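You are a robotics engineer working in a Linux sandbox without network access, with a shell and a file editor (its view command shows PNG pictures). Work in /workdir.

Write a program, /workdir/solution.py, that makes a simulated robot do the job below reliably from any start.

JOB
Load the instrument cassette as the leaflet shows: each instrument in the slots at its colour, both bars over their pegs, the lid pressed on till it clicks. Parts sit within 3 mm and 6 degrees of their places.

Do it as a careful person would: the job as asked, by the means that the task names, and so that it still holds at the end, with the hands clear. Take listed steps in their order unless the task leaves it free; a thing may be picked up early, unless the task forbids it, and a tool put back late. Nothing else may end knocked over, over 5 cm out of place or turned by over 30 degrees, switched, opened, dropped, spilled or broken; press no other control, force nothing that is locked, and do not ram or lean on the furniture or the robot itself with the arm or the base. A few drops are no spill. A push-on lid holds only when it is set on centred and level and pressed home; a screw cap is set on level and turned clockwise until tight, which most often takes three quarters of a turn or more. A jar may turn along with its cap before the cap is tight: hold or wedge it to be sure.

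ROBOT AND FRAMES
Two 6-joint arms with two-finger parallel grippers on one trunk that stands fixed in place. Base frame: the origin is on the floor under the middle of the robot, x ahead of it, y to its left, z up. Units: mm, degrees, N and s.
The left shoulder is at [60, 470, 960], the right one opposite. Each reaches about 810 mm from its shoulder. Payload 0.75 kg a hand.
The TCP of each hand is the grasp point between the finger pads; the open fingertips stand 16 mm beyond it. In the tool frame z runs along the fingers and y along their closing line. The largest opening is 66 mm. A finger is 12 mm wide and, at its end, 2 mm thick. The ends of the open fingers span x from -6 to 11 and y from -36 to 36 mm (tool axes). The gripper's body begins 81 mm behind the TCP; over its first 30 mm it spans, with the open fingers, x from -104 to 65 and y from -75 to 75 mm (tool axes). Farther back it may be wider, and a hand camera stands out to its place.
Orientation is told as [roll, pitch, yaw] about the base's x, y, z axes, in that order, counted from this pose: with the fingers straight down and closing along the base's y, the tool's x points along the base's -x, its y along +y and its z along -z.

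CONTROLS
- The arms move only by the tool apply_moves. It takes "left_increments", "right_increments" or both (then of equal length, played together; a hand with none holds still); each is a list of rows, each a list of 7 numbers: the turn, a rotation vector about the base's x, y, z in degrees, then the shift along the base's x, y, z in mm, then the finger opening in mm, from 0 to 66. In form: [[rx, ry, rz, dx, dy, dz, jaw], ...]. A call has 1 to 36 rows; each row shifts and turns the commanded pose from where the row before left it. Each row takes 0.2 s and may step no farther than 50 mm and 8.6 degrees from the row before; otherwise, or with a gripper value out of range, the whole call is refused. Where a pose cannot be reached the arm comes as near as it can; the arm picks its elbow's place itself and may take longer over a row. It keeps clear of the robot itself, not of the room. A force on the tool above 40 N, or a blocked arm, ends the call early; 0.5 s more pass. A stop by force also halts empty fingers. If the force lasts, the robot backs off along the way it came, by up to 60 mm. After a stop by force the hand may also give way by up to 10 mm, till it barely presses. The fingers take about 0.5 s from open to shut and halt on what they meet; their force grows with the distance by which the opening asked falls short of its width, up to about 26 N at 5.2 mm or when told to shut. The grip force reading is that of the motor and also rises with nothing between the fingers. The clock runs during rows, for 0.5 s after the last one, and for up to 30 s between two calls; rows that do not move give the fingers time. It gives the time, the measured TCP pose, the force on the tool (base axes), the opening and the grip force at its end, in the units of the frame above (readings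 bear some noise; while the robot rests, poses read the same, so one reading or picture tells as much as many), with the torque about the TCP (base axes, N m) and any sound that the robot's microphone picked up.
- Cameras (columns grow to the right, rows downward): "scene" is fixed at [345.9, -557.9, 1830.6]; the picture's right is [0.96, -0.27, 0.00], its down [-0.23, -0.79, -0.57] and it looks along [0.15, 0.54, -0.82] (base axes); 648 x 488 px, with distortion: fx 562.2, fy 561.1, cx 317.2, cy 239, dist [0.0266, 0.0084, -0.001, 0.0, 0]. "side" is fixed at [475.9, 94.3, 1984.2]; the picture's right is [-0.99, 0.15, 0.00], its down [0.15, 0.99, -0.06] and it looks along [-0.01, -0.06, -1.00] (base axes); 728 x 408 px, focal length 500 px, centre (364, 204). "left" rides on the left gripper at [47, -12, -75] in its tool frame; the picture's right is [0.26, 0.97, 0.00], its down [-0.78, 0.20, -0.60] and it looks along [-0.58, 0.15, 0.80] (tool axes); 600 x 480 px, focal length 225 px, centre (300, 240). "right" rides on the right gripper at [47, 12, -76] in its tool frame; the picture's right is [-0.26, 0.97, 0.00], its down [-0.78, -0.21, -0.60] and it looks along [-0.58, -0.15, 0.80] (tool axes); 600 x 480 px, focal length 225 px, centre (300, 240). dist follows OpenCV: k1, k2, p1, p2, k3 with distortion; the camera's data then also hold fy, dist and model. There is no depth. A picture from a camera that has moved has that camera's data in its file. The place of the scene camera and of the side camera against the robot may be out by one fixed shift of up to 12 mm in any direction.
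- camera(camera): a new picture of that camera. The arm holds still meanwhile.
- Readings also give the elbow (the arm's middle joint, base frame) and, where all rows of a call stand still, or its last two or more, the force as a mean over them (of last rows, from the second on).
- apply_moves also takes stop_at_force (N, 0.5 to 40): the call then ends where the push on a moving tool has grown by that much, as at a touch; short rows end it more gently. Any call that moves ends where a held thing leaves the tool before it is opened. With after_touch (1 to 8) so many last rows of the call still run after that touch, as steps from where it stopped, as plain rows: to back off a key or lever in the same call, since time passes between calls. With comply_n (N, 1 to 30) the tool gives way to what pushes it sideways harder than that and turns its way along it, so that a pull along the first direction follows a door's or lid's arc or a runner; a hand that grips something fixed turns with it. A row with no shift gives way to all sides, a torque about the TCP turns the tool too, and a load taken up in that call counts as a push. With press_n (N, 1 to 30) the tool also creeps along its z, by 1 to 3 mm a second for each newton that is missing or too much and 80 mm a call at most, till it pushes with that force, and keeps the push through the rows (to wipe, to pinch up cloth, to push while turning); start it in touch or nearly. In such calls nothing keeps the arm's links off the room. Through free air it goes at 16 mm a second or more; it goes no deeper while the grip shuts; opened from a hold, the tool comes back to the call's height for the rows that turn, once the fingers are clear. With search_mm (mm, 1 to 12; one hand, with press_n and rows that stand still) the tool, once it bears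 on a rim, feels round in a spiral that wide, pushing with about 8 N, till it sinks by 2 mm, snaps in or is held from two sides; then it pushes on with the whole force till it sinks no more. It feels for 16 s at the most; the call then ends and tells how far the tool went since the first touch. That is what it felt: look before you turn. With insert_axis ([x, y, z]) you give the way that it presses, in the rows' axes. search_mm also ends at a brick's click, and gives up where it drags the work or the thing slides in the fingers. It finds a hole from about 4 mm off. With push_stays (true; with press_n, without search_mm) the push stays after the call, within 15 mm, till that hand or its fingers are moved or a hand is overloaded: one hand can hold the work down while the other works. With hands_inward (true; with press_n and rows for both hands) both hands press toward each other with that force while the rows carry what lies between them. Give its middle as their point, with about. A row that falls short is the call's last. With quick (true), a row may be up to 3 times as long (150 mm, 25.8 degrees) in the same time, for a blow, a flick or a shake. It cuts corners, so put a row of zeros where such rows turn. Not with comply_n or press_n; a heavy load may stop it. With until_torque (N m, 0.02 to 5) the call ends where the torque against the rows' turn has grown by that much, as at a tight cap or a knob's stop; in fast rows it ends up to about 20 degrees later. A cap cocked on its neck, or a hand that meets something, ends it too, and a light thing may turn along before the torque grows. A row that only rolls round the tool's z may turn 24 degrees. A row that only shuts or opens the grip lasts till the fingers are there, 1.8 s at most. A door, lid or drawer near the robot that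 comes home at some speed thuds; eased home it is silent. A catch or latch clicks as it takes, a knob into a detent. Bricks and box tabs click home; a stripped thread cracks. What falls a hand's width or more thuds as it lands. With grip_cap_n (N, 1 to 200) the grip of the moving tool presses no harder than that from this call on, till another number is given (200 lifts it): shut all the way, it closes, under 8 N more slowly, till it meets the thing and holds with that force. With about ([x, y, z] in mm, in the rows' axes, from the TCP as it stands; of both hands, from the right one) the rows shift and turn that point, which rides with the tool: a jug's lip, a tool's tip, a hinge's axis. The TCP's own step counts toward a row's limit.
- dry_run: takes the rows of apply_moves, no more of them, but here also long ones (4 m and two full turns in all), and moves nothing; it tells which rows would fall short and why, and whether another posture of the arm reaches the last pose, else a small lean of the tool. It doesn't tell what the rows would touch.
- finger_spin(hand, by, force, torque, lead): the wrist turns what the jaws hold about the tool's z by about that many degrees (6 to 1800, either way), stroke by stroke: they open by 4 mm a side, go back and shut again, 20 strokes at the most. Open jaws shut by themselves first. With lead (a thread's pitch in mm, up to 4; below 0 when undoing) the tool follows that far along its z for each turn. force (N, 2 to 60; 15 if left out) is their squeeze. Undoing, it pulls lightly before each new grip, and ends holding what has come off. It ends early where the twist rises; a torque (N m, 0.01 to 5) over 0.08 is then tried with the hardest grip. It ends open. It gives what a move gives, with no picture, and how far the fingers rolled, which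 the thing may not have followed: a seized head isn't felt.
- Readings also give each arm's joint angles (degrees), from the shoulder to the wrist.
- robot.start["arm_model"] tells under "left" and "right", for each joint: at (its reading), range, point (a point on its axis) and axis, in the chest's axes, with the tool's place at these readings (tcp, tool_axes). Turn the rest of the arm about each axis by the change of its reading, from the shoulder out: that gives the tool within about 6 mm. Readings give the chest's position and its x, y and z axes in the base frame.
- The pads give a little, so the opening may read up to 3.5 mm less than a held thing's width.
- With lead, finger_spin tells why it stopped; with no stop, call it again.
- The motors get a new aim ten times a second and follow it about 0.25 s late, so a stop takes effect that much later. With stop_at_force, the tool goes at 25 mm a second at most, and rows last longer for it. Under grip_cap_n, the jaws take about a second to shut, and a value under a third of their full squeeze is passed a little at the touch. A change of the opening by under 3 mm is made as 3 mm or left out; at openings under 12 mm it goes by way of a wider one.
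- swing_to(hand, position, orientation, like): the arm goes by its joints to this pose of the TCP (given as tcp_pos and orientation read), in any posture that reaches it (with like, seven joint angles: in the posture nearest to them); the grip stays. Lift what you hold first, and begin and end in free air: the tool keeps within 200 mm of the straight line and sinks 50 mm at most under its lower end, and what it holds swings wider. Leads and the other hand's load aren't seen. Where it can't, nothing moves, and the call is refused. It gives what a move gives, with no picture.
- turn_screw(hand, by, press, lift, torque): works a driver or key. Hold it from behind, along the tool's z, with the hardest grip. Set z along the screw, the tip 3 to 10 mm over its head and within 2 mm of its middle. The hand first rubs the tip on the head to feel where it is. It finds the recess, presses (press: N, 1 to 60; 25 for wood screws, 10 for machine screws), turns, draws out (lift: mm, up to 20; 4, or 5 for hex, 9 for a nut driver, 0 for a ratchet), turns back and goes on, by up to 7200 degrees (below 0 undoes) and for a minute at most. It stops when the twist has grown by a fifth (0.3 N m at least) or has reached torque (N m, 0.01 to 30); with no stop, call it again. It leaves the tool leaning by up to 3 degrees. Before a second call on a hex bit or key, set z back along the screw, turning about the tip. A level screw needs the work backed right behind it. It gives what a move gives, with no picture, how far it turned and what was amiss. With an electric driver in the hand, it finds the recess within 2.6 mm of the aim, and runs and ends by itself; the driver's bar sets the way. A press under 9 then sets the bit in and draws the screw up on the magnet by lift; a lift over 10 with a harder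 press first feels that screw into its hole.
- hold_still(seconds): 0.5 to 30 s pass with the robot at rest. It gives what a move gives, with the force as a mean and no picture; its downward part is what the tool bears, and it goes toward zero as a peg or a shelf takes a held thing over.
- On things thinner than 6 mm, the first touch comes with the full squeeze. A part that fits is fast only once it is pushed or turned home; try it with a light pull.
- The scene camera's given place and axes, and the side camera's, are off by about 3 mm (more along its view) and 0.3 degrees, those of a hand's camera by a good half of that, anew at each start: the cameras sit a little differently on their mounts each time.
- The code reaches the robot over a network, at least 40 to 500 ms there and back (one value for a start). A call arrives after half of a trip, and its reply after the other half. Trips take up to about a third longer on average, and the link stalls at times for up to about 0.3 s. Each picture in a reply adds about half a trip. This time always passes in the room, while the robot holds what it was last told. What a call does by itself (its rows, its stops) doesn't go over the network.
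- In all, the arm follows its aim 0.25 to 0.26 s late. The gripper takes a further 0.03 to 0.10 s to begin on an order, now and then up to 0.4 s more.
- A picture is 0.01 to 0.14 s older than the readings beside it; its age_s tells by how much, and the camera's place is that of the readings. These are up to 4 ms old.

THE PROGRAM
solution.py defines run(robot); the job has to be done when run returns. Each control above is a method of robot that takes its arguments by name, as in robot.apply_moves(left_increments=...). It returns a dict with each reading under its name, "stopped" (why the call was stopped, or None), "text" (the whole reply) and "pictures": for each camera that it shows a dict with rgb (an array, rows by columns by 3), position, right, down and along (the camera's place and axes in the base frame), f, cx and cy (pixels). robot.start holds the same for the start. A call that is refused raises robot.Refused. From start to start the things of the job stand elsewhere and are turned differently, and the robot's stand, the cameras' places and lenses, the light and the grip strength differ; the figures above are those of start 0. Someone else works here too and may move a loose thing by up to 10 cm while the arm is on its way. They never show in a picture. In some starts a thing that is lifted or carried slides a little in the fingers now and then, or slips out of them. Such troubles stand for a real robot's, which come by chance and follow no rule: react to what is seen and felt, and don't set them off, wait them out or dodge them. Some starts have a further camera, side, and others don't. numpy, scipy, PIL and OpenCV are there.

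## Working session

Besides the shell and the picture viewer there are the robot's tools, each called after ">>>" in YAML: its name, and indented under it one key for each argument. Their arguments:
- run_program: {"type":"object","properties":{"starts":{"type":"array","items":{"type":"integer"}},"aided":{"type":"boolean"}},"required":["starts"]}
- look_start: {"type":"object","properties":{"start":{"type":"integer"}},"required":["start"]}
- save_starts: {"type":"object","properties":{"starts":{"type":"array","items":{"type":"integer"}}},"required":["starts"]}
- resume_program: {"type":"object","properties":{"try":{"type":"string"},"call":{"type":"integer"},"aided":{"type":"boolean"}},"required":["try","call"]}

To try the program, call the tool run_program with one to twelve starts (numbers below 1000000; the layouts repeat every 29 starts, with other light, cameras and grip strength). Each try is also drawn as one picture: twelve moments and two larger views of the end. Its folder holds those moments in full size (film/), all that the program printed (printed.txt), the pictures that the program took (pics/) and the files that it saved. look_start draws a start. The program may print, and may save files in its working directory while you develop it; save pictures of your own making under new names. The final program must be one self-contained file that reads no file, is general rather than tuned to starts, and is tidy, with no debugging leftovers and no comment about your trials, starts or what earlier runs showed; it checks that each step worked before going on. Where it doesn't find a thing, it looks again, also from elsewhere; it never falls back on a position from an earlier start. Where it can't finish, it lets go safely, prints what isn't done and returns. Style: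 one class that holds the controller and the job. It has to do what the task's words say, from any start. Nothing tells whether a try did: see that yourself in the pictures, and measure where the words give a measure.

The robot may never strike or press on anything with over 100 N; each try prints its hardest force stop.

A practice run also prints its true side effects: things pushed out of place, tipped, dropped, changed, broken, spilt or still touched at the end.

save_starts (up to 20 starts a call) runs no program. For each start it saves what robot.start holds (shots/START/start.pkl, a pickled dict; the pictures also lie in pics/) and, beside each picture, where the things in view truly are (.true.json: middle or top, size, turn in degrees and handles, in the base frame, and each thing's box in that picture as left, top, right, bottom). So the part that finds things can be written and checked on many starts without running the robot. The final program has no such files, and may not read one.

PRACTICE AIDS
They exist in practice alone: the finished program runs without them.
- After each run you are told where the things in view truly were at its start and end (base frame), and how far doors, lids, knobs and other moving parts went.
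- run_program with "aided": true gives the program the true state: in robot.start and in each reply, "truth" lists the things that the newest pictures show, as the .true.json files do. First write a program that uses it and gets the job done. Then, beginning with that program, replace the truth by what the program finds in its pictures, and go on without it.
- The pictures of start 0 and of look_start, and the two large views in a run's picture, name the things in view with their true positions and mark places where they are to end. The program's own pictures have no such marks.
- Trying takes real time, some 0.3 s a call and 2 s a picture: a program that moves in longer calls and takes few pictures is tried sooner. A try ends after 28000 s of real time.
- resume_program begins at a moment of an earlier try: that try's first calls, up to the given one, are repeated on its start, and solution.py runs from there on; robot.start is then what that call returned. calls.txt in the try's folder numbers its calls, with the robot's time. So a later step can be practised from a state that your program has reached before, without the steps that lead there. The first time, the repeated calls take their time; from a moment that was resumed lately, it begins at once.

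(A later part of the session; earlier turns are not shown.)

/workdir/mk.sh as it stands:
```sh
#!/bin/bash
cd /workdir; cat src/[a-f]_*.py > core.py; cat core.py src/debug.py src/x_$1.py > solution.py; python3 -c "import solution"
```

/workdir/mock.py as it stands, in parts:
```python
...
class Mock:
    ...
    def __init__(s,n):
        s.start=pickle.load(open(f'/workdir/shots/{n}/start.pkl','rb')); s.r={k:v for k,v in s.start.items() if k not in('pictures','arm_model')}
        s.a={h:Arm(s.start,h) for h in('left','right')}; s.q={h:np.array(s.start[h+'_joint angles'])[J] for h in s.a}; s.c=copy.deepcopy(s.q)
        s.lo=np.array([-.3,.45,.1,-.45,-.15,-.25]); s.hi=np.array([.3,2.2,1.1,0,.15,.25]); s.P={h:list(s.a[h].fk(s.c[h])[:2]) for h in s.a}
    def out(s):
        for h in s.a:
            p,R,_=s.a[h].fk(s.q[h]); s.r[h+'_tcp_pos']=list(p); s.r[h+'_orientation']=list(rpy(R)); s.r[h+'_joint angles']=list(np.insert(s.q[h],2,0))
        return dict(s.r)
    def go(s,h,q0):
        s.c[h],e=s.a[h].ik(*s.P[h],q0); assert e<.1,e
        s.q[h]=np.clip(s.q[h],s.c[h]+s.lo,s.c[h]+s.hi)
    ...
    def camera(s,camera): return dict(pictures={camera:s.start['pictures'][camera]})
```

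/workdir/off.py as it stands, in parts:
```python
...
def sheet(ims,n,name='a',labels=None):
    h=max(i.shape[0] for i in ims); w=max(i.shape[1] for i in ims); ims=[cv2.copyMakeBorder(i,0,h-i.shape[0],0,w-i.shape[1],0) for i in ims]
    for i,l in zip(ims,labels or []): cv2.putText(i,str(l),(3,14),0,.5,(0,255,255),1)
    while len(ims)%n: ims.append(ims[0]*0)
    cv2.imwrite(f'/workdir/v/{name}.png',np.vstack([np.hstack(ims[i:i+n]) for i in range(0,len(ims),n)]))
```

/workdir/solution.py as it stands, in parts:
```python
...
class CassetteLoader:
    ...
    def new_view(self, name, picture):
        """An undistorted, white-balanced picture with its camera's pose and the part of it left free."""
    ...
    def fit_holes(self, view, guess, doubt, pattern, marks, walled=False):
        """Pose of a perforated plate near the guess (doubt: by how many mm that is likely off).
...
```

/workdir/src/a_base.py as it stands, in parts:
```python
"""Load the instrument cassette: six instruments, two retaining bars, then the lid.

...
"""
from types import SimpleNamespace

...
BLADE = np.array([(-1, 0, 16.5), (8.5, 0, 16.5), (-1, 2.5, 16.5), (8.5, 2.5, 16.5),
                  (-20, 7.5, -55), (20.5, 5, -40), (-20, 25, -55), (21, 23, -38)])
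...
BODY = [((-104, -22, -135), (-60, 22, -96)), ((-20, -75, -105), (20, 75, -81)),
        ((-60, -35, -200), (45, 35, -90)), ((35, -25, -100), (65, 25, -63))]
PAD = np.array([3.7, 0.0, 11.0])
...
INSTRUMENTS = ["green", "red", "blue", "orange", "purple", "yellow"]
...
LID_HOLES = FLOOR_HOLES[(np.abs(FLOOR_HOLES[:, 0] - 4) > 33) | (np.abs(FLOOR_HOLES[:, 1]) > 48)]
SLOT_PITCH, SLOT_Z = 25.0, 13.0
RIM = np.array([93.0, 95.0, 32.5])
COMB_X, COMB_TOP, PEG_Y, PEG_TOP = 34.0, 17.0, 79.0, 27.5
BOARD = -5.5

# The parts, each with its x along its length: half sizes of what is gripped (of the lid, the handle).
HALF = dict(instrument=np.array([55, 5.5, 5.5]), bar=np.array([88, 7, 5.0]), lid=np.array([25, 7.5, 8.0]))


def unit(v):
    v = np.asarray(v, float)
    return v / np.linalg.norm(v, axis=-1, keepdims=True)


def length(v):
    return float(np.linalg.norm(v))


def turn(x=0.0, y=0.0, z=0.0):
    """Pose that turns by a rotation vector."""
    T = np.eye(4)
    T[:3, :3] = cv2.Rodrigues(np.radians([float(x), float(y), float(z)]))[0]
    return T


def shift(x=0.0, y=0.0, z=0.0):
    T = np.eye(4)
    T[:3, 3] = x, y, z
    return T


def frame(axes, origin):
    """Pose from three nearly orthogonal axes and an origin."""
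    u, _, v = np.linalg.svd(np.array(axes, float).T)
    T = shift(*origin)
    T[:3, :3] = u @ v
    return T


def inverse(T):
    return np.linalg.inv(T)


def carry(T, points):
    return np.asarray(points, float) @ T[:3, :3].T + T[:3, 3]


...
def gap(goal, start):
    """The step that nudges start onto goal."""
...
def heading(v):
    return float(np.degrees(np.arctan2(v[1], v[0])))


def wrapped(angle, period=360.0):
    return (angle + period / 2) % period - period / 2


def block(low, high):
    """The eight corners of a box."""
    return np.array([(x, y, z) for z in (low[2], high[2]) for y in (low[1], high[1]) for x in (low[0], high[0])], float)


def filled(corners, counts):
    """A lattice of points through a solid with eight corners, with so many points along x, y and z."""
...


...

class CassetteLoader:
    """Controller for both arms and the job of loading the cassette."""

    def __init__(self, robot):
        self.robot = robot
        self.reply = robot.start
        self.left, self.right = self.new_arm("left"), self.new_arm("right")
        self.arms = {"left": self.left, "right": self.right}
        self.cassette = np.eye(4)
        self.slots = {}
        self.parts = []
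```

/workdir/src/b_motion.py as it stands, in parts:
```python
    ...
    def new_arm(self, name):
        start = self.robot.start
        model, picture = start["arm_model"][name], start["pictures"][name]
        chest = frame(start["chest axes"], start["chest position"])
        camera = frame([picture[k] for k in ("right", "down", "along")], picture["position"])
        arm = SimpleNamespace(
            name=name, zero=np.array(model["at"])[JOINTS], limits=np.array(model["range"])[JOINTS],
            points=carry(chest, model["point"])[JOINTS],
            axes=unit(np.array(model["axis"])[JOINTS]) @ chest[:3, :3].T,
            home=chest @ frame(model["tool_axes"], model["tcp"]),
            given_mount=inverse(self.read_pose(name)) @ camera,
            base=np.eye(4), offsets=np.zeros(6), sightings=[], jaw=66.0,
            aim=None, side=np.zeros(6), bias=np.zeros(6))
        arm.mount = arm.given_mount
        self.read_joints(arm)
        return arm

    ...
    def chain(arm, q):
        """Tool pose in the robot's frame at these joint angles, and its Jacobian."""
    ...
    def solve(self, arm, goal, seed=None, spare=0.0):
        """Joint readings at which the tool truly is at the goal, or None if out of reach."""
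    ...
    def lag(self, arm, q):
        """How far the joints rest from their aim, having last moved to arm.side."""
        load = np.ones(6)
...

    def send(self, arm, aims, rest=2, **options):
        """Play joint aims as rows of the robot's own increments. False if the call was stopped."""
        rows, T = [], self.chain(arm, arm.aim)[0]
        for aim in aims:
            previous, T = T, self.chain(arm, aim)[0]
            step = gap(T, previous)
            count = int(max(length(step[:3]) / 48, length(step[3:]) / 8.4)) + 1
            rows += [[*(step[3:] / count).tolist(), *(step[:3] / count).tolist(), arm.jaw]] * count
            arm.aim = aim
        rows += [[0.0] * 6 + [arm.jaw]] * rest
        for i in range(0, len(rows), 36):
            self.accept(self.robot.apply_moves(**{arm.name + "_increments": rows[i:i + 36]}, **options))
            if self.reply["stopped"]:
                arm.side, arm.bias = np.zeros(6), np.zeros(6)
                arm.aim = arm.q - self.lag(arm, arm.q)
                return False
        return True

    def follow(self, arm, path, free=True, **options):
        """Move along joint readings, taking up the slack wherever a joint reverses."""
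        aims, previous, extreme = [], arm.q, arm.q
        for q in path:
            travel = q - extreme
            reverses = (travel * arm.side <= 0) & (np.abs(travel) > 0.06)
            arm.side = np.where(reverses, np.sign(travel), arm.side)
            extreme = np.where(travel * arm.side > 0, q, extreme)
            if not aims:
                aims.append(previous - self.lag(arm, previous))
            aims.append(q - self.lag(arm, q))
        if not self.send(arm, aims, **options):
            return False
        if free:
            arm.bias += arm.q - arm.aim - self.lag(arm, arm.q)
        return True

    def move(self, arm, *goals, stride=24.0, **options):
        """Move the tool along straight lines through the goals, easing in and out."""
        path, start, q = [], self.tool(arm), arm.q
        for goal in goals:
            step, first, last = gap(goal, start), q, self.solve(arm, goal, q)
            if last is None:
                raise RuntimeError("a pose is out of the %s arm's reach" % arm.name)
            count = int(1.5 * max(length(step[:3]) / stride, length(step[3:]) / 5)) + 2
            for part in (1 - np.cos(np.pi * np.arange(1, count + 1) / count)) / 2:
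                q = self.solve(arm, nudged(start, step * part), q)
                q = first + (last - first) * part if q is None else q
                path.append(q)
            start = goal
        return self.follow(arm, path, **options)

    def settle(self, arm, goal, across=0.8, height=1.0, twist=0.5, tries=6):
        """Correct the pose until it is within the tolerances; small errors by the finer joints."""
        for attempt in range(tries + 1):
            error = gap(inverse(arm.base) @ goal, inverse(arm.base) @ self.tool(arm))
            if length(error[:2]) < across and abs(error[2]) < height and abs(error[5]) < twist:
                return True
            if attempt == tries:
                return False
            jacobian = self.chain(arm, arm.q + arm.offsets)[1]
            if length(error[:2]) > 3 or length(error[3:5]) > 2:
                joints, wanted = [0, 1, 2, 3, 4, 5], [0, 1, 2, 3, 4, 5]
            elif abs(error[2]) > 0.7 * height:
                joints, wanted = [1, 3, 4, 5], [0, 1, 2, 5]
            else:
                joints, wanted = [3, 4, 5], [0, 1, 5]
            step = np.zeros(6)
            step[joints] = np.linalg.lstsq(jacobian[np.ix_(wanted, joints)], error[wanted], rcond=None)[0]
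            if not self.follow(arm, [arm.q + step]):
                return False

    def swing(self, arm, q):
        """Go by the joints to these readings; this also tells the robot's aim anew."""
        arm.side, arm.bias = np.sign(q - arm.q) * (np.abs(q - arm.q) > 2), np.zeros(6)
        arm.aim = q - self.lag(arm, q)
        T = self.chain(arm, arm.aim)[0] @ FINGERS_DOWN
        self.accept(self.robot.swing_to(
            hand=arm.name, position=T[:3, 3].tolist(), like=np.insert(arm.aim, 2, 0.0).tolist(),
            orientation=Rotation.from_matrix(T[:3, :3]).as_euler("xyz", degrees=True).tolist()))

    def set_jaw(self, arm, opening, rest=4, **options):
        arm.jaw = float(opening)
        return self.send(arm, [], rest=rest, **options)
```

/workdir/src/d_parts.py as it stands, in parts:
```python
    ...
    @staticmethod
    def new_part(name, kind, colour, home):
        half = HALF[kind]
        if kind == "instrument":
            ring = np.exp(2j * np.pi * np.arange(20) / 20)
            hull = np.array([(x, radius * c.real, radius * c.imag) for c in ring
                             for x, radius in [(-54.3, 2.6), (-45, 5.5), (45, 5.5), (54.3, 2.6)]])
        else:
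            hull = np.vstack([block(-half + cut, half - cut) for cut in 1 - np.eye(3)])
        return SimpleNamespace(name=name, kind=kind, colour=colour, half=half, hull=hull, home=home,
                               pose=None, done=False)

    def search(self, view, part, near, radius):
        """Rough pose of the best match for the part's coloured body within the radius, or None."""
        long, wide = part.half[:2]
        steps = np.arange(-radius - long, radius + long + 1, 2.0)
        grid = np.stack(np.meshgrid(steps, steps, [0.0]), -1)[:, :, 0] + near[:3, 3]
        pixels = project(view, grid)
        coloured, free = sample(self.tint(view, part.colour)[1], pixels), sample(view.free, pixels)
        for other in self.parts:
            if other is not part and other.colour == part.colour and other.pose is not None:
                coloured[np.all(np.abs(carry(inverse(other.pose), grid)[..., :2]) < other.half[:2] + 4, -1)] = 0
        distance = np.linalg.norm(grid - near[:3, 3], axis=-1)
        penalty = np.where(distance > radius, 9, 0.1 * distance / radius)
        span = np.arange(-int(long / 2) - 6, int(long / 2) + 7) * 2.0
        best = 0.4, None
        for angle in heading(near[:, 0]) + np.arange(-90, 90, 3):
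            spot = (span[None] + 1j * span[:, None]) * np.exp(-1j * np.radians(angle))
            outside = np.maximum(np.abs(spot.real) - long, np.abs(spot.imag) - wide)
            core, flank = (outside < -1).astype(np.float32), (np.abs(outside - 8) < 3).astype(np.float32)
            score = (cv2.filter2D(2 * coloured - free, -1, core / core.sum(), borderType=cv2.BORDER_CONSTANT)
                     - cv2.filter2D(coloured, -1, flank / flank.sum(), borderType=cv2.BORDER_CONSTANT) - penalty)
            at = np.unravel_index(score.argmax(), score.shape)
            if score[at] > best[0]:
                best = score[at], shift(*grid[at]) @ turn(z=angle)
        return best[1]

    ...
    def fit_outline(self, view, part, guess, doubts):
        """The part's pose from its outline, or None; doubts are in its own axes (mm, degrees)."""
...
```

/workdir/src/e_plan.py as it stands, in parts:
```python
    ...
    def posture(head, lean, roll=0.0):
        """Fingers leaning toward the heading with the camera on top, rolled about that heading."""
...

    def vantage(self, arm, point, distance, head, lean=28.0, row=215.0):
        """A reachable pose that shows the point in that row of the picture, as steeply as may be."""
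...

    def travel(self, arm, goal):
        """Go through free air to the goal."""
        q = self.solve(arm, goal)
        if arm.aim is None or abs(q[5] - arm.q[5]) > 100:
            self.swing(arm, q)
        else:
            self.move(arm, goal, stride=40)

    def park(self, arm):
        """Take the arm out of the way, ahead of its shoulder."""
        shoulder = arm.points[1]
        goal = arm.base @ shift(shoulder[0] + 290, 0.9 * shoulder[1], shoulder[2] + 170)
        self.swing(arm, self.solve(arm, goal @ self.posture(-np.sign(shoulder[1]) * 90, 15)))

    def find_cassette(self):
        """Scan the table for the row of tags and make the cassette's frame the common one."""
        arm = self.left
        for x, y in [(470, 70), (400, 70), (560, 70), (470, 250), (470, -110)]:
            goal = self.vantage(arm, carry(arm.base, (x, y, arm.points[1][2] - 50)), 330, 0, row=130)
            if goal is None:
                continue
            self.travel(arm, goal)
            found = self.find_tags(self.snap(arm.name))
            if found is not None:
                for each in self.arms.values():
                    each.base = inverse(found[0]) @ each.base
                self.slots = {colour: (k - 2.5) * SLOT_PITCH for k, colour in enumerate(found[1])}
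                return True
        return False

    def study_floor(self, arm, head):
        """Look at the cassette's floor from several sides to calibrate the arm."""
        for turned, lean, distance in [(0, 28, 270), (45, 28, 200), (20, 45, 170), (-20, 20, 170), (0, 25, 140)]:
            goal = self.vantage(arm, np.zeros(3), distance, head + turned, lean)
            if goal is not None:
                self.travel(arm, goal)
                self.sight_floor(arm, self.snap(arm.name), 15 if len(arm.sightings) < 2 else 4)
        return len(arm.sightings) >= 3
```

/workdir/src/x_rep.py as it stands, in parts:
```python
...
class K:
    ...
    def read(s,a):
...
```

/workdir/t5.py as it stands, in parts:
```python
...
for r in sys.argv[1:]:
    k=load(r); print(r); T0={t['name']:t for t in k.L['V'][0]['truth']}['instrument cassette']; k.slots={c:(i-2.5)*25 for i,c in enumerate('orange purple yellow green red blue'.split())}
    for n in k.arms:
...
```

```bash
cd /workdir && python3 - <<'E'
s=open('src/b_motion.py').read()
a=s.index('    def settle('); b=s.index('    def swing(')
s=s[:a]+'''    def settle(self, arm, goal, points, across, height, tries=6):
        """Correct the pose until the points (tool frame) are that near to where the goal puts them.

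        Small errors are taken out by the wrist and the shoulder alone: the other joints stay stuck.
        """
        goal = inverse(arm.base) @ goal
        for attempt in range(tries + 1):
            T, jacobian = self.chain(arm, arm.q + arm.offsets)
            errors, whole = carry(goal, points) - carry(T, points), gap(goal, T)
            aside, rise = np.linalg.norm(errors[:, :2], axis=1).max(), errors[:, 2].mean()
            if aside < across and abs(rise) < height:
                return True
            if attempt == tries:
                return False
            if length(errors[:, :2].mean(0)) > 3.5 or length(whole[3:5]) > 3 or abs(rise) > 20:
                step = np.linalg.lstsq(jacobian, whole, rcond=None)[0]
            else:
                levers = carry(T, points) - T[:3, 3]
                rates = jacobian[:3] + np.radians(np.cross(jacobian[3:].T, levers[:, None])).transpose(0, 2, 1)
                system, wanted, joints = rates[:, :2].reshape(-1, 6), errors[:, :2].ravel(), [3, 4, 5]
                if abs(rise) > 0.8 * height:
                    system, wanted, joints = np.vstack([system, rates[:, 2].mean(0)]), np.append(wanted, rise), [1, 3, 4, 5]
                step = np.zeros(6)
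                step[joints] = np.linalg.lstsq(system[:, joints], wanted, rcond=None)[0]
            count = int(abs(rise) / 3) + 1
            self.follow(arm, [arm.q + step * (i + 1) / count for i in range(count)])

'''+s[b:]
s=s.replace('''rows of the robot's own increments. False if the call was stopped."""''','''rows of the robot's own increments."""''')
s=s.replace('''                return False
        return True

    def follow(self, arm, path, free=True, **options):''','''                raise RuntimeError("the %s arm was stopped: %s" % (arm.name, self.reply["stopped"]))

    def follow(self, arm, path):''')
s=s.replace('''        if not self.send(arm, aims, **options):
            return False
        if free:
            arm.bias += arm.q - arm.aim - self.lag(arm, arm.q)
        return True
''','''        self.send(arm, aims)
        arm.bias = arm.bias + arm.q - arm.aim - self.lag(arm, arm.q)
''')
s=s.replace("stride=24.0, **options):","stride=24.0):").replace("return self.follow(arm, path, **options)","self.follow(arm, path)")
s=s.replace("        return self.send(arm, [], rest=rest, **options)","        self.send(arm, [], rest=rest, **options)")
s=s.replace("jaw=66.0,\n","jaw=66.0, load=None, held=None,\n")
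open('src/b_motion.py','w').write(s)
s=open('src/a_base.py').read()
s=s.replace("from types","from itertools import product\nfrom types")
s=s.replace('''lid=np.array([25, 7.5, 8.0]))
''','''lid=np.array([25, 7.5, 8.0]))
SPAN = dict(instrument=COMB_X, bar=PEG_Y, lid=90.0)
TIP_DEPTHS = dict(instrument=(8.0, 4.5), bar=(6.0, 4.0), lid=(4.0,))
GRIP_OFFSETS = dict(instrument=(0, -12, 12, -30, 30), bar=(0, -25, 25, -50, 50, -66, 66), lid=(0,))
''')
s=s.replace('''class CassetteLoader:''','''# The top of the lid's plate, seen from the middle of its handle.
PLATE = shift(z=-HALF["lid"][2]) @ turn(z=90)


class CassetteLoader:''')
open('src/a_base.py','w').write(s)
s=open('src/d_parts.py').read()
s=s.replace('''        distance = np.linalg.norm(grid''','''        if coloured.sum() < 0.4 * long * wide:
            return None
        window = tuple(slice(max(k.min() - int(long), 0), k.max() + int(long)) for k in np.nonzero(coloured))
        grid, coloured, free = grid[window], coloured[window], free[window]
        distance = np.linalg.norm(grid''')
s+='''
    def fit_lid(self, view, guess, doubt):
        """The lid's pose from its perforation, which isn't the same both ways round, or None."""
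        marks = {"teal": np.array([(x, y, 2 * HALF["lid"][2]) for x in (-4, 4) for y in (-20, -10, 0, 10, 20)])}
        fits = [self.fit_holes(view, guess @ turn(z=angle) @ PLATE, doubt, LID_HOLES, marks) for angle in (0, 180)]
        fits = [fit for fit in fits if fit is not None]
        return max(fits, key=lambda fit: fit[0])[1] @ inverse(PLATE) if fits else None

    def spot(self, view, part, near, radius):
        """Take the part's pose from the view if it lies within the radius."""
        pose = self.search(view, part, near, radius)
        if pose is not None and part.kind == "lid":
            pose = self.fit_lid(view, pose, 6)
        elif pose is not None:
            pose = self.fit_outline(view, part, pose, (8, 8, 8, 2, 1.5, 8))
        if pose is not None:
            part.pose = pose
        return pose is not None

    def spot_in_hand(self, arm, view):
        """Take the pose of the load between the fingers from the view."""
        part, tool = arm.load, self.tool(arm)
        if part.kind == "lid":
            pose = self.fit_lid(view, tool @ arm.held, 3)
        else:
            pose = self.fit_outline(view, part, tool @ arm.held, (2.5, 1, 1, 1.5, 1.5, 1))
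        if pose is not None:
            arm.held = inverse(tool) @ pose
        return pose is not None
'''
open('src/d_parts.py','w').write(s)

s=open('src/e_plan.py').read()
a=s.index('    def travel('); b=s.index('    def park(')
s=s[:a]+'''    def look(self, arm):
        """A picture from the hand, used first to keep the calibration and the cassette's pose up to date."""
        view = self.snap(arm.name)
        view.floor = not self.lid_in_the_way(arm) and self.sight_floor(arm, view)
        return view

    def lid_in_the_way(self, arm):
        lid = self.parts[-1]
        return arm.load is lid or (lid.pose is not None and length((lid.pose - self.cassette)[:2, 3]) < 150)

'''+s[b:]
s=s.replace('''                self.slots = {colour: (k - 2.5) * SLOT_PITCH for k, colour in enumerate(found[1])}
                return True
        return False
''','''                self.slots = {colour: (k - 2.5) * SLOT_PITCH for k, colour in enumerate(found[1])}
                return
        raise RuntimeError("the cassette wasn't found")
''')
a=s.index('                self.sight_floor(arm, self.snap(arm.name), 15')
s=s[:a]+'''                self.look(arm)
        if len(arm.sightings) < 2:
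            raise RuntimeError("the %s hand couldn't see the cassette's floor" % arm.name)

    def survey(self, wanted):
        """Look round the board, nearest places first, until each of the wanted parts has been seen."""
        places = [carry(self.cassette, (x, y, 10)) for x, y in
                  [(50, 200), (70, 0), (20, -200), (50, 340), (-90, 100), (200, 200), (200, -100), (20, -340)]]
        if wanted[0].pose is not None:
            last = wanted[0].pose[:3, 3]
            places = [last] + sorted(places, key=lambda place: length(place - last))
        for place in places:
            arm = self.left if carry(inverse(self.cassette), place)[1] > -140 else self.right
            goal = self.vantage(arm, place, 270, arm.head)
            if goal is not None:
                self.take_over(arm)
                self.set_jaw(arm, 66, rest=1)
                self.travel(arm, goal)
                view = self.look(arm)
                wanted = [part for part in wanted
                          if not self.spot(view, part, shift(*place) @ self.bearing(part), 200)]
            if not wanted:
                return
        raise RuntimeError("not found: " + ", ".join(part.name for part in wanted))

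    def bearing(self, part):
        """The way that the part pointed when last seen, or else the way that it is to point."""
        return turn(z=heading((self.cassette @ part.home if part.pose is None else part.pose)[:, 0]))

    def take_over(self, arm):
        """Leave the board to this arm."""
        other = self.right if arm is self.left else self.left
        if not other.parked:
            self.park(other)

    # ---------------------------------------------------------------- keeping clear

    @staticmethod
    def finger_points(jaw):
        finger = filled(BLADE, (3, 2, 24)) + (0, jaw / 2, 0)
        return np.vstack([finger, finger * (1, -1, 1)])

    def obstacles(self, skipped):
        """Boxes (pose, half sizes) that stand on the board, but for what is gripped of the skipped part."""
        boxes = [(shift(), RIM * (1, 1, 0))]
        for side in (1, -1):
            boxes += [(shift(x=side * (RIM[0] - 1.5)), (1.5, RIM[1], RIM[2])),
                      (shift(y=side * (RIM[1] - 1.5)), (RIM[0], 1.5, RIM[2])),
                      (shift(x=side * COMB_X), (4, PEG_Y + 4, COMB_TOP)),
                      (shift(side * COMB_X, PEG_Y), (2.5, 2.5, PEG_TOP)),
                      (shift(side * COMB_X, -PEG_Y), (2.5, 2.5, PEG_TOP))]
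        boxes = [(self.cassette @ pose, half) for pose, half in boxes]
        for part in self.parts:
            if part.pose is not None and part is not skipped:
                boxes.append((part.pose, part.half))
                if part.kind == "lid":
                    boxes.append((part.pose @ PLATE, RIM * (1, 1, 0)))
        return boxes

    def clearance(self, tool, jaw, part, pose):
        """How far the hand is above everything, when at the part that lies at this pose."""
        fingers, body = carry(tool, self.finger_points(jaw)), carry(tool, self.body)
        ground = min(BOARD, carry(pose, part.hull)[:, 2].min())
        points = np.vstack([fingers, body - (0, 0, 5)])
        margins = np.repeat([1.5, 7.0], [len(fingers), len(body)])[:, None]
        least = min(fingers[:, 2].min() - ground, body[:, 2].min() - ground - 20)
        for box, half in self.obstacles(part) + [(pose @ PLATE, RIM * (1, 1, 0))] * (part.kind == "lid"):
            local = carry(inverse(box), points)
            over = np.all(np.abs(local[:, :2]) < margins + half[:2], 1)
            if over.any():
                least = min(least, local[over, 2].min() - half[2])
        return least

    def raised(self, arm, tool, margin=14.0):
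        """The pose lifted until hand and load are above everything; drawn in where the reach needs it."""
        points = [self.finger_points(arm.jaw), self.body]
        if arm.load is not None:
            points.append(carry(arm.held, arm.load.hull))
            if arm.load.kind == "lid":
                points.append(carry(arm.held @ PLATE, block(-RIM * (1, 1, 0) - (0, 0, TAB_DEPTH), RIM * (1, 1, 0))))
        top = max(box[2, 3] + half[2] for box, half in self.obstacles(arm.load))
        tool = shift(z=max(0.0, top + margin - carry(tool, np.vstack(points))[:, 2].min())) @ tool
        inward = unit(carry(arm.base, arm.points[1])[:2] - tool[:2, 3])
        for step in range(0, 150, 3):
            if self.solve(arm, shift(*inward * step) @ tool, spare=2) is not None:
                return shift(*inward * step) @ tool
        return tool

    def travel(self, arm, goal):
        """Rise clear of everything and go to the goal; by the joints where the wrist has to turn round."""
        arm.parked = False
        goal = self.raised(arm, goal)
        if self.solve(arm, goal) is None:
            raise RuntimeError("a pose is out of the %s arm's reach" % arm.name)
        if arm.aim is None:
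            self.swing(arm, self.solve(arm, goal))
        elif abs(self.solve(arm, goal)[5] - arm.q[5]) > 100:
            self.move(arm, self.raised(arm, self.tool(arm)), self.raised(arm, self.tool(arm), 110))
            self.swing(arm, self.solve(arm, self.raised(arm, goal, 110)))
            self.move(arm, goal)
        else:
            self.move(arm, self.raised(arm, self.tool(arm)), goal, stride=36)
'''
a=s.index('    def park('); b=s.index('    def find_cassette(')
s=s[:a]+'''    def park(self, arm):
        """Take the arm out of the way, ahead of its shoulder."""
        shoulder = arm.points[1]
        goal = arm.base @ shift(shoulder[0] + 290, 0.9 * shoulder[1], shoulder[2] + 170)
        self.travel(arm, goal @ self.posture(-np.sign(shoulder[1]) * 90, 15))
        arm.parked = True

'''+s[b:]
s=s.replace("def study_floor(self, arm, head):","def study_floor(self, arm):").replace("goal = self.vantage(arm, np.zeros(3), distance, head + turned, lean)","goal = self.vantage(arm, np.zeros(3), distance, arm.head + turned, lean)")
s=s.replace("carry(arm.base, (x, y, arm.points[1][2] - 50)), 330, 0, row=130)","carry(arm.base, (x, y, arm.points[1][2] - 50)), 330, arm.head, row=130)")
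open('src/e_plan.py','w').write(s)
s=open('src/b_motion.py').read()
s=s.replace("load=None, held=None,\n","load=None, held=None,\n            head=0.0 if name == \"left\" else 75.0, parked=False,\n")
open('src/b_motion.py','w').write(s)
s=open('src/a_base.py').read()
s=s.replace("BOARD = -5.5","BOARD = -5.5\nTAB_DEPTH = 12.0")
s=s.replace('''        self.parts = []
''','''        self.parts = [self.new_part(colour + " instrument", "instrument", colour) for colour in INSTRUMENTS]
        self.parts += [self.new_part("first bar", "bar", "teal"), self.new_part("second bar", "bar", "teal"),
                       self.new_part("lid", "lid", "teal")]
        self.body = np.vstack([filled(block(low, high), np.subtract(high, low) // 11 + 2) for low, high in BODY])
''')
open('src/a_base.py','w').write(s)
s=open('src/d_parts.py').read()
s=s.replace("def new_part(name, kind, colour, home):","def new_part(name, kind, colour):").replace("home=home,","home=None,")
open('src/d_parts.py','w').write(s)
E
cat > src/f_job.py <<'E'

    # ---------------------------------------------------------------- choosing a grip

    def grips(self, arm, part):
        """Ways to take the part, best first: the tool in the part's frame, and the part in the shut hand."""
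        outward = heading(part.pose[:3, 3] - carry(arm.base, arm.points[1])) - heading(part.pose[:, 0])
        sides = (0, 180, 90, 270) if part.kind == "lid" else (0, 180)
        options = product(sides, GRIP_OFFSETS[part.kind], (30, 22, 36, 41, 12), (0, -6, 6, -13, 13, -20, 20),
                          (0, -8, 8, -16, 16, -24, 24), TIP_DEPTHS[part.kind])

        def cost(option):
            side, offset, lean, roll, skew, depth = option
            return (12 * (side % 180 != 0) - 30 * np.cos(np.radians(side - outward)) + 0.25 * abs(offset)
                    + 0.3 * abs(lean - 30) + (roll ** 2 + skew ** 2) / 25 + 0.2 * abs(roll) + 0.5 * abs(skew) - 4 * depth)

        for side, offset, lean, roll, skew, depth in sorted(options, key=cost):
            grip = shift(offset) @ self.posture(side + skew, lean, roll) @ shift(*-PAD)
            grip = shift(z=-depth - carry(grip, BLADE[:2])[:, 2].min()) @ grip
            held = inverse(grip)
            normal = held[:3, 1 if side % 180 == 0 else 0]
            square = np.cross(normal, (0, np.sign(normal[1]), 0))
            if part.kind == "instrument":
                square = np.cross(held[:3, 0], unit(held[:3, 0] * (1, 0, 1)))
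            held = shift(*PAD) @ turn(*np.degrees(square)) @ shift(*-PAD) @ held
            held[1, 3] = 0.0
            width = 2 * part.half[1 if side % 180 == 0 else 0]
            yield SimpleNamespace(tool=grip, held=held, width=width, extra=0.15 * (abs(roll) + abs(skew)),
                                  middle=np.array([offset, 0.0, 0.0]), jaw=None)

    def reaches(self, arm, tool):
        return all(self.solve(arm, shift(z=rise) @ tool, spare=3) is not None for rise in (18, 0))

    def goals(self, part, spare):
        """Poses at which the part is in its place; the spare ones are for when those can't be reached."""
        home = self.cassette @ part.home
        if part.kind == "instrument":
            return [home @ turn(x=roll) for roll in ((10, -10, 20, -20) if spare else (0,))]
        if not spare:
            return [home, home @ turn(z=180)]
        if part.kind == "lid":
            return [self.cassette @ shift(0, y, 5) @ part.home @ turn(z=angle + flip) for y, angle in
                    [(-15, -15), (-30, -15), (-30, -30), (-45, -30), (-55, -42)] for flip in (0, 180)]
        return []

    def plan(self, part):
        """An arm, a grip and a goal that are within reach and clear of everything."""
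        for spare, arm in product((False, True), (self.left, self.right)):
            goals = self.goals(part, spare)
            if length(part.pose[:3, 3] - carry(arm.base, arm.points[1])) > 830 or not goals:
                continue
            for grip in self.grips(arm, part):
                tool = part.pose @ grip.tool
                near = [goal for goal in goals if self.reaches(arm, goal @ inverse(grip.held))] \
                    if self.reaches(arm, tool) else []
                near = [goal for goal in near if self.clearance(
                    shift(z=DROP[part.kind]) @ goal @ inverse(grip.held), grip.width + 4, part, goal) > 0.5]
                for slack in (12, 8, 5) if near else ():
                    grip.jaw = min(grip.width + grip.extra + slack, 66.0)
                    if self.clearance(tool, grip.jaw, part, part.pose) > 0.5:
                        return arm, grip, inverse(self.cassette) @ near[0]
        raise RuntimeError("no way to reach the " + part.name)

    # ---------------------------------------------------------------- handling

    @staticmethod
    def ends(part, held):
        """The two points of the part that have to be in place, in the tool's frame."""
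        return carry(held, [(SPAN[part.kind], 0, 0), (-SPAN[part.kind], 0, 0)])

    def still_there(self, arm, part, within):
        """Look at the part again. False if it isn't where the grip was planned."""
        before = part.pose
        if not self.spot(self.look(arm), part, before, 30):
            self.survey([part])
            return False
        step = gap(part.pose, before)
        return length(step[:2]) < within and abs(step[5]) < 6

    def pick(self, arm, part, grip):
        """Take the part and lift it. False if it turned out to lie elsewhere."""
        self.take_over(arm)
        self.set_jaw(arm, grip.jaw + 8 if grip.jaw < 58 else 66, rest=1)
        self.travel(arm, part.pose @ grip.tool)
        if not self.still_there(arm, part, 6):
            return False
        points = carry(inverse(grip.tool), grip.middle + [(20, 0, 0), (-20, 0, 0)])
        above = shift(z=part.half[2] + TIP_DEPTHS[part.kind][0] + 4)
        self.move(arm, above @ part.pose @ grip.tool)
        if not self.still_there(arm, part, 3):
            return False
        self.set_jaw(arm, grip.jaw, rest=1)
        self.move(arm, shift(z=-6) @ above @ part.pose @ grip.tool)
        self.settle(arm, shift(z=-6) @ above @ part.pose @ grip.tool, points, 1.2, 3.0)
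        self.settle(arm, part.pose @ grip.tool, points, 1.5, 1.2, tries=3)
        slip = gap(self.tool(arm), part.pose @ grip.tool)[:3] @ self.tool(arm)[:3, :3]
        self.set_jaw(arm, 0)
        if not -4.5 < arm.width - grip.width < 3 + grip.extra:
            raise RuntimeError("the fingers didn't close on the " + part.name)
        arm.load, arm.held = part, shift(-slip[0], 0, -slip[2]) @ grip.held
        self.move(arm, shift(z=14) @ self.tool(arm), stride=8)
        return True

    def check_load(self, arm):
        view = self.look(arm)
        if arm.width < 5 or not self.spot_in_hand(arm, view):
            raise RuntimeError("the %s isn't in the hand" % arm.load.name)

    def place(self, arm, goal):
        """Set the load down at the goal (in the cassette's frame) and let go."""
        part = arm.load

        def target(rise):
            return self.cassette @ shift(z=rise) @ goal @ inverse(arm.held)

        self.travel(arm, target(0))
        self.check_load(arm)
        self.move(arm, self.raised(arm, target(0), 8), target(HOVER[part.kind] + 3))
        self.check_load(arm)
        self.settle(arm, target(HOVER[part.kind]), self.ends(part, arm.held), AIM[part.kind], 1.5, tries=10)
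        self.settle(arm, target(DROP[part.kind]), self.ends(part, arm.held), 1.5, 1.2, tries=2)
        self.let_go(arm)

    def let_go(self, arm):
        """Open the fingers just enough, and rise."""
        if arm.load is not None:
            arm.load.pose, arm.load = self.tool(arm) @ arm.held, None
        self.set_jaw(arm, min(max(arm.width + 7, arm.jaw), 66))
        self.move(arm, shift(z=15) @ self.tool(arm), self.raised(arm, shift(z=15) @ self.tool(arm)), stride=14)

    def misplacement(self, part):
        """Sideways distance, height and turn of the part from its place."""
        step = gap(inverse(self.cassette) @ part.pose, part.home)
        return length(step[:2]), step[2], abs(wrapped(heading(part.pose[:, 0]) - heading((self.cassette @ part.home)[:, 0]), 180))

    def in_place(self, part):
        aside, height, turned = self.misplacement(part)
        return aside < 2.2 and abs(height) < 4 and turned < 3

    def load(self, part):
        """Bring the part to its place, and again if a look shows that it didn't get there."""
        for _ in range(8):
            arm = None
            try:
                arm, grip, goal = self.plan(part)
                if not self.pick(arm, part, grip):
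                    continue
                self.place(arm, goal)
                self.set_jaw(arm, min(grip.width + 30, 66), rest=2)
                self.still_there(arm, part, 3)
                if self.in_place(part):
                    part.done = True
                    return
            except RuntimeError as trouble:
                print("%s: %s" % (part.name, trouble))
                if arm is not None:
                    self.let_go(arm)
                self.survey([part])
        raise RuntimeError("the %s couldn't be put in its place" % part.name)

    def prepare(self):
        self.park(self.right)
        self.find_cassette()
        for part in self.parts[:6]:
            part.home = shift(0, self.slots[part.colour], SLOT_Z)
        for part, side in zip(self.parts[6:8], (1, -1)):
            part.home = shift(side * COMB_X, 0, 23.5) @ turn(z=-90)
        self.parts[-1].home = shift(z=RIM[2] + 2) @ inverse(PLATE)
        for arm in (self.right, self.left):
            self.take_over(arm)
            self.study_floor(arm)
        self.survey(self.parts)
E
python3 - <<'E'
s=open('/workdir/src/a_base.py').read()
s=s.replace('''GRIP_OFFSETS =''','''HOVER = dict(instrument=12.0, bar=12.0, lid=13.0)
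DROP = dict(instrument=1.5, bar=3.0, lid=1.0)
AIM = dict(instrument=0.8, bar=0.55, lid=0.7)
GRIP_OFFSETS =''')
open('/workdir/src/a_base.py','w').write(s)
E
cat > src/debug.py <<'E'


import pickle, traceback, time
np.set_printoptions(linewidth=200, precision=2, suppress=True)
def p6(T): return np.round(np.append(T[:3,3], [np.degrees(np.arcsin(T[2,1])), np.degrees(np.arcsin(T[2,0])), heading(T[:,0])]), 1)
class Dbg(CassetteLoader):
    def __init__(s, robot):
        s.V = []; s.calls = 0; s.tag = ''; s.truth = None; s.f = open('log.txt', 'w'); s.last_holes = s.last_floor = s.last_fit = None
        super().__init__(robot)
    def log(s, *a): print('%3d' % s.calls, *a, file=s.f, flush=True)
    def say(s, *a): s.log(*a); print(*a)
    def accept(s, reply):
        super().accept(reply); s.calls += 1
        extra = [l for l in reply.get('text', '').split('\n') if l and not l.startswith(('left', 'right', 'chest', 'time'))]
        if reply['stopped'] or any(w in l for l in extra for w in ('click', 'thud', 'sound', 'crack')): s.say('   !!', s.calls, reply['stopped'], '|', extra)
        elif extra: s.log('   text', extra)
    def snap(s, name):
        r = s.robot.camera(camera=name); s.calls += 1; v = s.new_view(name, r['pictures'][name]); s.truth = r.get('truth')
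        a = s.arms.get(name)
        s.V.append(dict(name=name, tag=s.tag, pic=r['pictures'][name], truth=s.truth, call=s.calls, view=v, q=a and a.q, width=a and a.width, mount=a and a.mount, tools={k: s.tool(b) for k, b in s.arms.items()},
                        cassette=s.cassette, held=a and a.held, load=a and a.load and a.load.name, parts={p.name: p.pose for p in s.parts}, fits=[]))
        v.index = len(s.V) - 1
        return v
    def sight_floor(s, arm, view):
        s.last_holes = s.last_floor = None; c = s.cassette; e = super().sight_floor(arm, view)
        s.log('    floor v%d' % view.index, arm.name[0], s.last_holes, s.last_floor, 'mount', gap(arm.mount, arm.given_mount)[:3])
        if c is not s.cassette: s.say('  CASSETTE MOVED', p6(s.cassette))
        return e
    def spot(s, view, part, near, radius):
        s.last_fit = s.last_holes = None; ok = super().spot(view, part, near, radius)
        s.log('   spot v%d' % view.index, part.name, ok and p6(inverse(s.cassette) @ part.pose), s.last_fit and s.last_fit[0] or s.last_holes)
        s.V[view.index]['fits'].append((part.name, part.pose if ok else None))
        return ok
    def spot_in_hand(s, arm, view):
        s.last_fit = s.last_holes = None; h = arm.held; ok = super().spot_in_hand(arm, view)
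        s.log('   hand v%d' % view.index, ok, 'change', gap(inverse(h) @ arm.held, np.eye(4)), 'at', p6(inverse(s.cassette) @ s.tool(arm) @ arm.held), 'w', arm.width, s.last_fit and s.last_fit[0] or s.last_holes)
        s.V[view.index]['fits'].append((arm.load.name, s.tool(arm) @ arm.held if ok else None))
        return ok
    def plan(s, part):
        t = time.time(); arm, grip, goal = r = super().plan(part); z = grip.tool[:3, 2]
        s.log('PLAN', part.name, arm.name, 'z', z, 'y', grip.tool[:3, 1], 'off', grip.middle[0], 'jaw', round(grip.jaw, 1), 'goal', p6(goal), round(time.time() - t, 1)); s.tag = part.name
        return r
    def settle(s, arm, goal, points, across, height, tries=6):
        e = lambda: (carry(s.tool(arm), points) - carry(goal, points)).ravel()
        e0 = e(); c = s.calls; ok = super().settle(arm, goal, points, across, height, tries)
        s.log('   settle', ok, s.calls - c, e0.round(1), '->', e().round(1), 'F', s.reply.get(arm.name + '_wrist_force'))
        return ok
    def set_jaw(s, arm, opening, rest=4, **o):
        super().set_jaw(arm, opening, rest, **o)
        if rest > 2: s.log('   jaw', round(opening, 1), arm.width, s.reply.get(arm.name + '_grip_force'))
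    def load(s, part):
        c = s.calls; n = len(s.V)
        try: super().load(part)
        finally: s.say('LOADED' if part.done else 'FAILED', part.name, np.round(s.misplacement(part), 1), 'calls', c, s.calls, 'pics', len(s.V) - n)
    def dump(s):
        for d in s.V:
            v = d.pop('view'); d['pose'] = v.pose
        pickle.dump(dict(V=s.V, slots=s.slots, start={k: v for k, v in s.robot.start.items()}, arms={k: vars(a) for k, a in s.arms.items()}), open('log.pkl', 'wb'))
def run(robot):
    k = Dbg(robot)
    try: body(k)
    finally: k.dump()
E
cat > src/x_job.py <<'E'
def body(k):
    k.prepare()
    k.take_over(k.left)
    G=shift(150,60,190)@k.posture(0,105)
    if k.solve(k.left,G) is not None: k.travel(k.left,G); k.tag='leaflet'; k.snap('left')
    for p in k.parts: k.load(p)
    k.park(k.left); k.park(k.right)
E
./mk.sh job
cat > t3.py <<'E'
import sys,os,json; os.chdir('/workdir/v'); sys.path.insert(0,'/workdir')
from solution import *
import solution,mock,glob
REST=dict(zip([c+' instrument' for c in 'green purple blue orange yellow red'.split()],[shift(0,126+31*j,11.5) for j in range(6)]))
REST.update({'first bar':shift(145,193,7.5)@turn(z=-90),'second bar':shift(145,-7,7.5)@turn(z=-90)})
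def spot(s,v,p,near,r):
    if p.pose is None: p.pose=REST[p.name]
    return True
def set_jaw(s,a,o,rest=4,**k):
    CassetteLoader.set_jaw(s,a,o if o else s.w,rest,**k)
pl=Dbg.plan
def plan(s,p):
    r=pl(s,p); s.w=r[1].width-1; g=r[1]; y=g.tool[:3,1]; z=g.tool[:3,2]
    s.out.append('%s:%s l%.0f r%.0f s%.0f o%.0f j%.0f%s'%(p.name[:3],r[0].name[0],np.degrees(np.arccos(-z[2])),np.degrees(np.arcsin(y[2])),wrapped(heading(y),90),g.middle[0],g.jaw,'' if length((r[2]-p.home)[:2,3])<1 else ' STAGE%s'%p6(r[2])[[1,5]])); return r
for n in map(int,sys.argv[1:]):
    TT={t['name']:t for f in glob.glob(f'../shots/{n}/pics/000_*.true.json') for t in json.load(open(f))['things']}; T=TT.get('instrument cassette',dict(centre=[548,113],yaw=-89)); W=shift(*T['centre'][:2],913.5)@turn(z=T['yaw']+90)
    l=TT['cassette lid']; REST['lid']=inverse(W)@shift(*l['centre'][:2],913.5+14.5)@turn(z=l['yaw'])
    Dbg.find_tags=lambda s,v:(W,'orange purple yellow green red blue'.split()); Dbg.sight_floor=lambda s,a,v:a.sightings.append(0); Dbg.dump=lambda s:print(n,' | '.join(x for x in s.out if 'l30 r0 s0 o0' not in x.replace('-0','0')))
    Dbg.spot=spot; Dbg.spot_in_hand=lambda *a:True; Dbg.set_jaw=set_jaw; Dbg.plan=plan; Dbg.out=[]; Dbg.say=Dbg.log; Dbg.new_view=lambda *a:SimpleNamespace(pose=0)
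    try: run(mock.Mock(n))
    except Exception: traceback.print_exc(-3)
E
sed -i "s/s.r={k:v for k,v in s.start.items() if k not in('pictures','arm_model')}/&; s.r['stopped']=None/" mock.py; time python3 t3.py 2 24 23
```

```text
2 sec:l l38 r-13 s-0 o0 j28
lid: a pose is out of the right arm's reach
24 ora:l l41 r-0 s-0 o0 j23 | pur:l l36 r-0 s-0 o0 j23 | fir:l l41 r-20 s-0 o-25 j29 | sec:r l41 r20 s-8 o66 j30 | lid:r l36 r-0 s0 o0 j27
orange instrument: a pose is out of the left arm's reach
23 Traceback (most recent call last):
  File "/workdir/solution.py", line 964, in place
    self.let_go(arm)
    ~~~~~~~~~~~^^^^^
  File "/workdir/solution.py", line 971, in let_go
    self.move(arm, shift(z=15) @ self.tool(arm), self.raised(arm, shift(z=15) @ self.tool(arm)), stride=14)
    ~~~~~~~~~^^^^^^^^^^^^^^^^^^^^^^^^^^^^^^^^^^^^^^^^^^^^^^^^^^^^^^^^^^^^^^^^^^^^^^^^^^^^^^^^^^^^^^^^^^^^^^
  File "/workdir/solution.py", line 294, in move
    raise RuntimeError("a pose is out of the %s arm's reach" % arm.name)
RuntimeError: a pose is out of the right arm's reach

During handling of the above exception, another exception occurred:

Traceback (most recent call last):
  File "/workdir/solution.py", line 999, in load
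    self.let_go(arm)
    ~~~~~~~~~~~^^^^^
  File "/workdir/solution.py", line 971, in let_go
    self.move(arm, shift(z=15) @ self.tool(arm), self.raised(arm, shift(z=15) @ self.tool(arm)), stride=14)
    ~~~~~~~~~^^^^^^^^^^^^^^^^^^^^^^^^^^^^^^^^^^^^^^^^^^^^^^^^^^^^^^^^^^^^^^^^^^^^^^^^^^^^^^^^^^^^^^^^^^^^^^
  File "/workdir/solution.py", line 294, in move
    raise RuntimeError("a pose is out of the %s arm's reach" % arm.name)
RuntimeError: a pose is out of the right arm's reach
Traceback (most recent call last):
  File "/workdir/solution.py", line 964, in place
    self.let_go(arm)
    ~~~~~~~~~~~^^^^^
  File "/workdir/solution.py", line 971, in let_go
    self.move(arm, shift(z=15) @ self.tool(arm), self.raised(arm, shift(z=15) @ self.tool(arm)), stride=14)
    ~~~~~~~~~^^^^^^^^^^^^^^^^^^^^^^^^^^^^^^^^^^^^^^^^^^^^^^^^^^^^^^^^^^^^^^^^^^^^^^^^^^^^^^^^^^^^^^^^^^^^^^
  File "/workdir/solution.py", line 294, in move
    raise RuntimeError("a pose is out of the %s arm's reach" % arm.name)
RuntimeError: a pose is out of the left arm's reach

During handling of the above exception, another exception occurred:

Traceback (most recent call last):
  File "/workdir/solution.py", line 999, in load
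    self.let_go(arm)
    ~~~~~~~~~~~^^^^^
  File "/workdir/solution.py", line 971, in let_go
    self.move(arm, shift(z=15) @ self.tool(arm), self.raised(arm, shift(z=15) @ self.tool(arm)), stride=14)
    ~~~~~~~~~^^^^^^^^^^^^^^^^^^^^^^^^^^^^^^^^^^^^^^^^^^^^^^^^^^^^^^^^^^^^^^^^^^^^^^^^^^^^^^^^^^^^^^^^^^^^^^
  File "/workdir/solution.py", line 294, in move
    raise RuntimeError("a pose is out of the %s arm's reach" % arm.name)
RuntimeError: a pose is out of the left arm's reach

real	0m6.450s
user	0m6.477s
sys	0m0.067s
```

```bash
cd /workdir && python3 - <<'E'
s=open('src/e_plan.py').read()
s=s.replace('''"""The pose lifted until hand and load are above everything; drawn in where the reach needs it."""''','''"""The pose lifted until hand and load are above everything."""''')
s=s.replace('''        tool = shift(z=max(0.0, top + margin - carry(tool, np.vstack(points))[:, 2].min())) @ tool
''','''        return self.lifted(arm, tool, max(0.0, top + margin - carry(tool, np.vstack(points))[:, 2].min()))

    def lifted(self, arm, tool, rise):
        """The pose so much higher, and drawn in toward the shoulder if the arm's reach needs it."""
        tool = shift(z=rise) @ tool
''')
s=s.replace("for step in range(0, 150, 3):","for step in range(0, 150, 2):").replace("@ tool, spare=2) is not None","@ tool, spare=1) is not None")
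open('src/e_plan.py','w').write(s)
s=open('src/f_job.py').read()
s=s.replace("self.move(arm, shift(z=15) @ self.tool(arm), self.raised(arm, shift(z=15) @ self.tool(arm)), stride=14)","clear = self.lifted(arm, self.tool(arm), 15)\n        self.move(arm, clear, self.raised(arm, clear), stride=14)")
s=s.replace("self.move(arm, shift(z=14) @ self.tool(arm), stride=8)","self.move(arm, self.lifted(arm, self.tool(arm), 14), stride=8)")
s=s.replace("spare=3) is not None for rise in (18, 0))","spare=4) is not None for rise in (20, 0))")
s=s.replace('''        self.move(arm, above @ part.pose @ grip.tool)''','''        self.move(arm, self.lifted(arm, part.pose @ grip.tool, above[2, 3]))''')
open('src/f_job.py','w').write(s)
E
./mk.sh job; time python3 t3.py $(seq 0 28) 2>&1 | cut -c1-260
```

```text
Traceback (most recent call last):
  File "/workdir/solution.py", line 1087, in body
    for p in k.parts: k.load(p)
                      ~~~~~~^^^
  File "/workdir/solution.py", line 1072, in load
    try: super().load(part)
         ~~~~~~~~~~~~^^^^^^
  File "/workdir/solution.py", line 1006, in load
    raise RuntimeError("the %s couldn't be put in its place" % part.name)
RuntimeError: the lid couldn't be put in its place
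Traceback (most recent call last):
  File "/workdir/solution.py", line 1087, in body
    for p in k.parts: k.load(p)
                      ~~~~~~^^^
  File "/workdir/solution.py", line 1072, in load
    try: super().load(part)
         ~~~~~~~~~~~~^^^^^^
  File "/workdir/solution.py", line 1006, in load
    raise RuntimeError("the %s couldn't be put in its place" % part.name)
RuntimeError: the second bar couldn't be put in its place
0 ora:l l36 r6 s-0 o0 j24 | pur:l l36 r-0 s-0 o0 j23 | sec:l l41 r-6 s8 o-50 j28
1 sec:l l31 r-6 s-0 o0 j27 | lid:r l36 r-0 s0 o0 j27 STAGE[ -30. -120.]
2 sec:l l38 r-13 s-0 o0 j28
3 fir:l l32 r-13 s-0 o0 j28 | sec:l l43 r-13 s8 o-66 j29 | lid:r l41 r-0 s0 o0 j27
4 sec:l l36 r-0 s-0 o0 j26 | lid:r l36 r-0 s0 o0 j27 STAGE[ -55. -132.]
5 lid:r l36 r-0 s0 o0 j27 STAGE[ -55. -132.]
6 lid:r l36 r-0 s0 o0 j27 STAGE[ -30. -120.]
7 ora:l l41 r6 s-0 o0 j20 | pur:l l36 r-0 s-0 o0 j23 | sec:l l38 r-13 s-0 o-50 j28 | lid:r l36 r-0 s0 o0 j27
8 sec:l l36 r-6 s-0 o0 j27 | lid:r l43 r13 s0 o0 j25 STAGE[ -55. -132.]
9 fir:l l31 r-6 s-0 o0 j27 | sec:l l38 r-13 s8 o-25 j29
10 ora:l l36 r-0 s-0 o0 j23 | fir:l l36 r-6 s-0 o0 j27 | sec:l l41 r-20 s-0 o-50 j29 | lid:r l36 r-0 s0 o0 j27
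lid: no way to reach the lid
lid: no way to reach the lid
lid: no way to reach the lid
lid: no way to reach the lid
lid: no way to reach the lid
lid: no way to reach the lid
lid: no way to reach the lid
lid: no way to reach the lid
11 sec:l l38 r-13 s-0 o-25 j28
12 sec:l l38 r-13 s-0 o-25 j28
13 fir:l l41 r-20 s8 o-50 j30 | sec:r l41 r20 s0 o50 j29 | lid:r l36 r-0 s0 o0 j27
14 sec:l l31 r-6 s-0 o0 j27 | lid:r l41 r-0 s-0 o0 j27 STAGE[-30.  60.]
15 lid:l l38 r-13 s-0 o0 j25
16 ora:l l36 r6 s-0 o0 j24 | pur:l l36 r-0 s-0 o0 j23 | fir:l l41 r-6 s8 o0 j28 | sec:r l41 r6 s0 o50 j27
17 fir:l l38 r-13 s8 o0 j29 | sec:l l41 r-20 s8 o-66 j30 | lid:r l43 r13 s24 o0 j26
18 sec:l l36 r-0 s-0 o0 j26 | lid:r l36 r-0 s-0 o0 j27 STAGE[-45.  60.]
19 sec:l l38 r-13 s-0 o0 j28
20 ora:l l41 r-0 s-0 o0 j23 | fir:l l36 r-6 s-0 o0 j27 | sec:l l43 r-13 s8 o-66 j29
21 sec:l l41 r-6 s8 o0 j28 | lid:r l36 r-0 s0 o0 j27
22 fir:l l36 r-0 s-0 o0 j26 | sec:l l41 r-6 s8 o-25 j28
second bar: no way to reach the second bar
second bar: no way to reach the second bar
second bar: no way to reach the second bar
second bar: no way to reach the second bar
second bar: no way to reach the second bar
second bar: no way to reach the second bar
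second bar: no way to reach the second bar
second bar: no way to reach the second bar
23 ora:l l36 r-0 s-0 o0 j23 | fir:l l41 r-6 s16 o0 j29
24 ora:l l36 r6 s-0 o0 j24 | pur:l l36 r-0 s-0 o0 j23 | fir:l l41 r-20 s-0 o-25 j29 | sec:r l41 r20 s-8 o66 j30 | lid:r l41 r-0 s0 o0 j27
25 fir:l l36 r-0 s-0 o0 j26 | sec:l l41 r-6 s8 o-50 j28 | lid:r l36 r-0 s0 o0 j27
26 fir:l l38 r-13 s8 o0 j29 | sec:r l41 r-0 s-8 o50 j27
27 sec:l l36 r-0 s-0 o0 j26 | lid:r l36 r-0 s0 o0 j27
28 sec:l l41 r-0 s8 o0 j27 | lid:r l43 r-13 s-24 o0 j26 STAGE[ -55. -132.]
real	1m33.341s
user	1m32.362s
sys	0m0.186s
```

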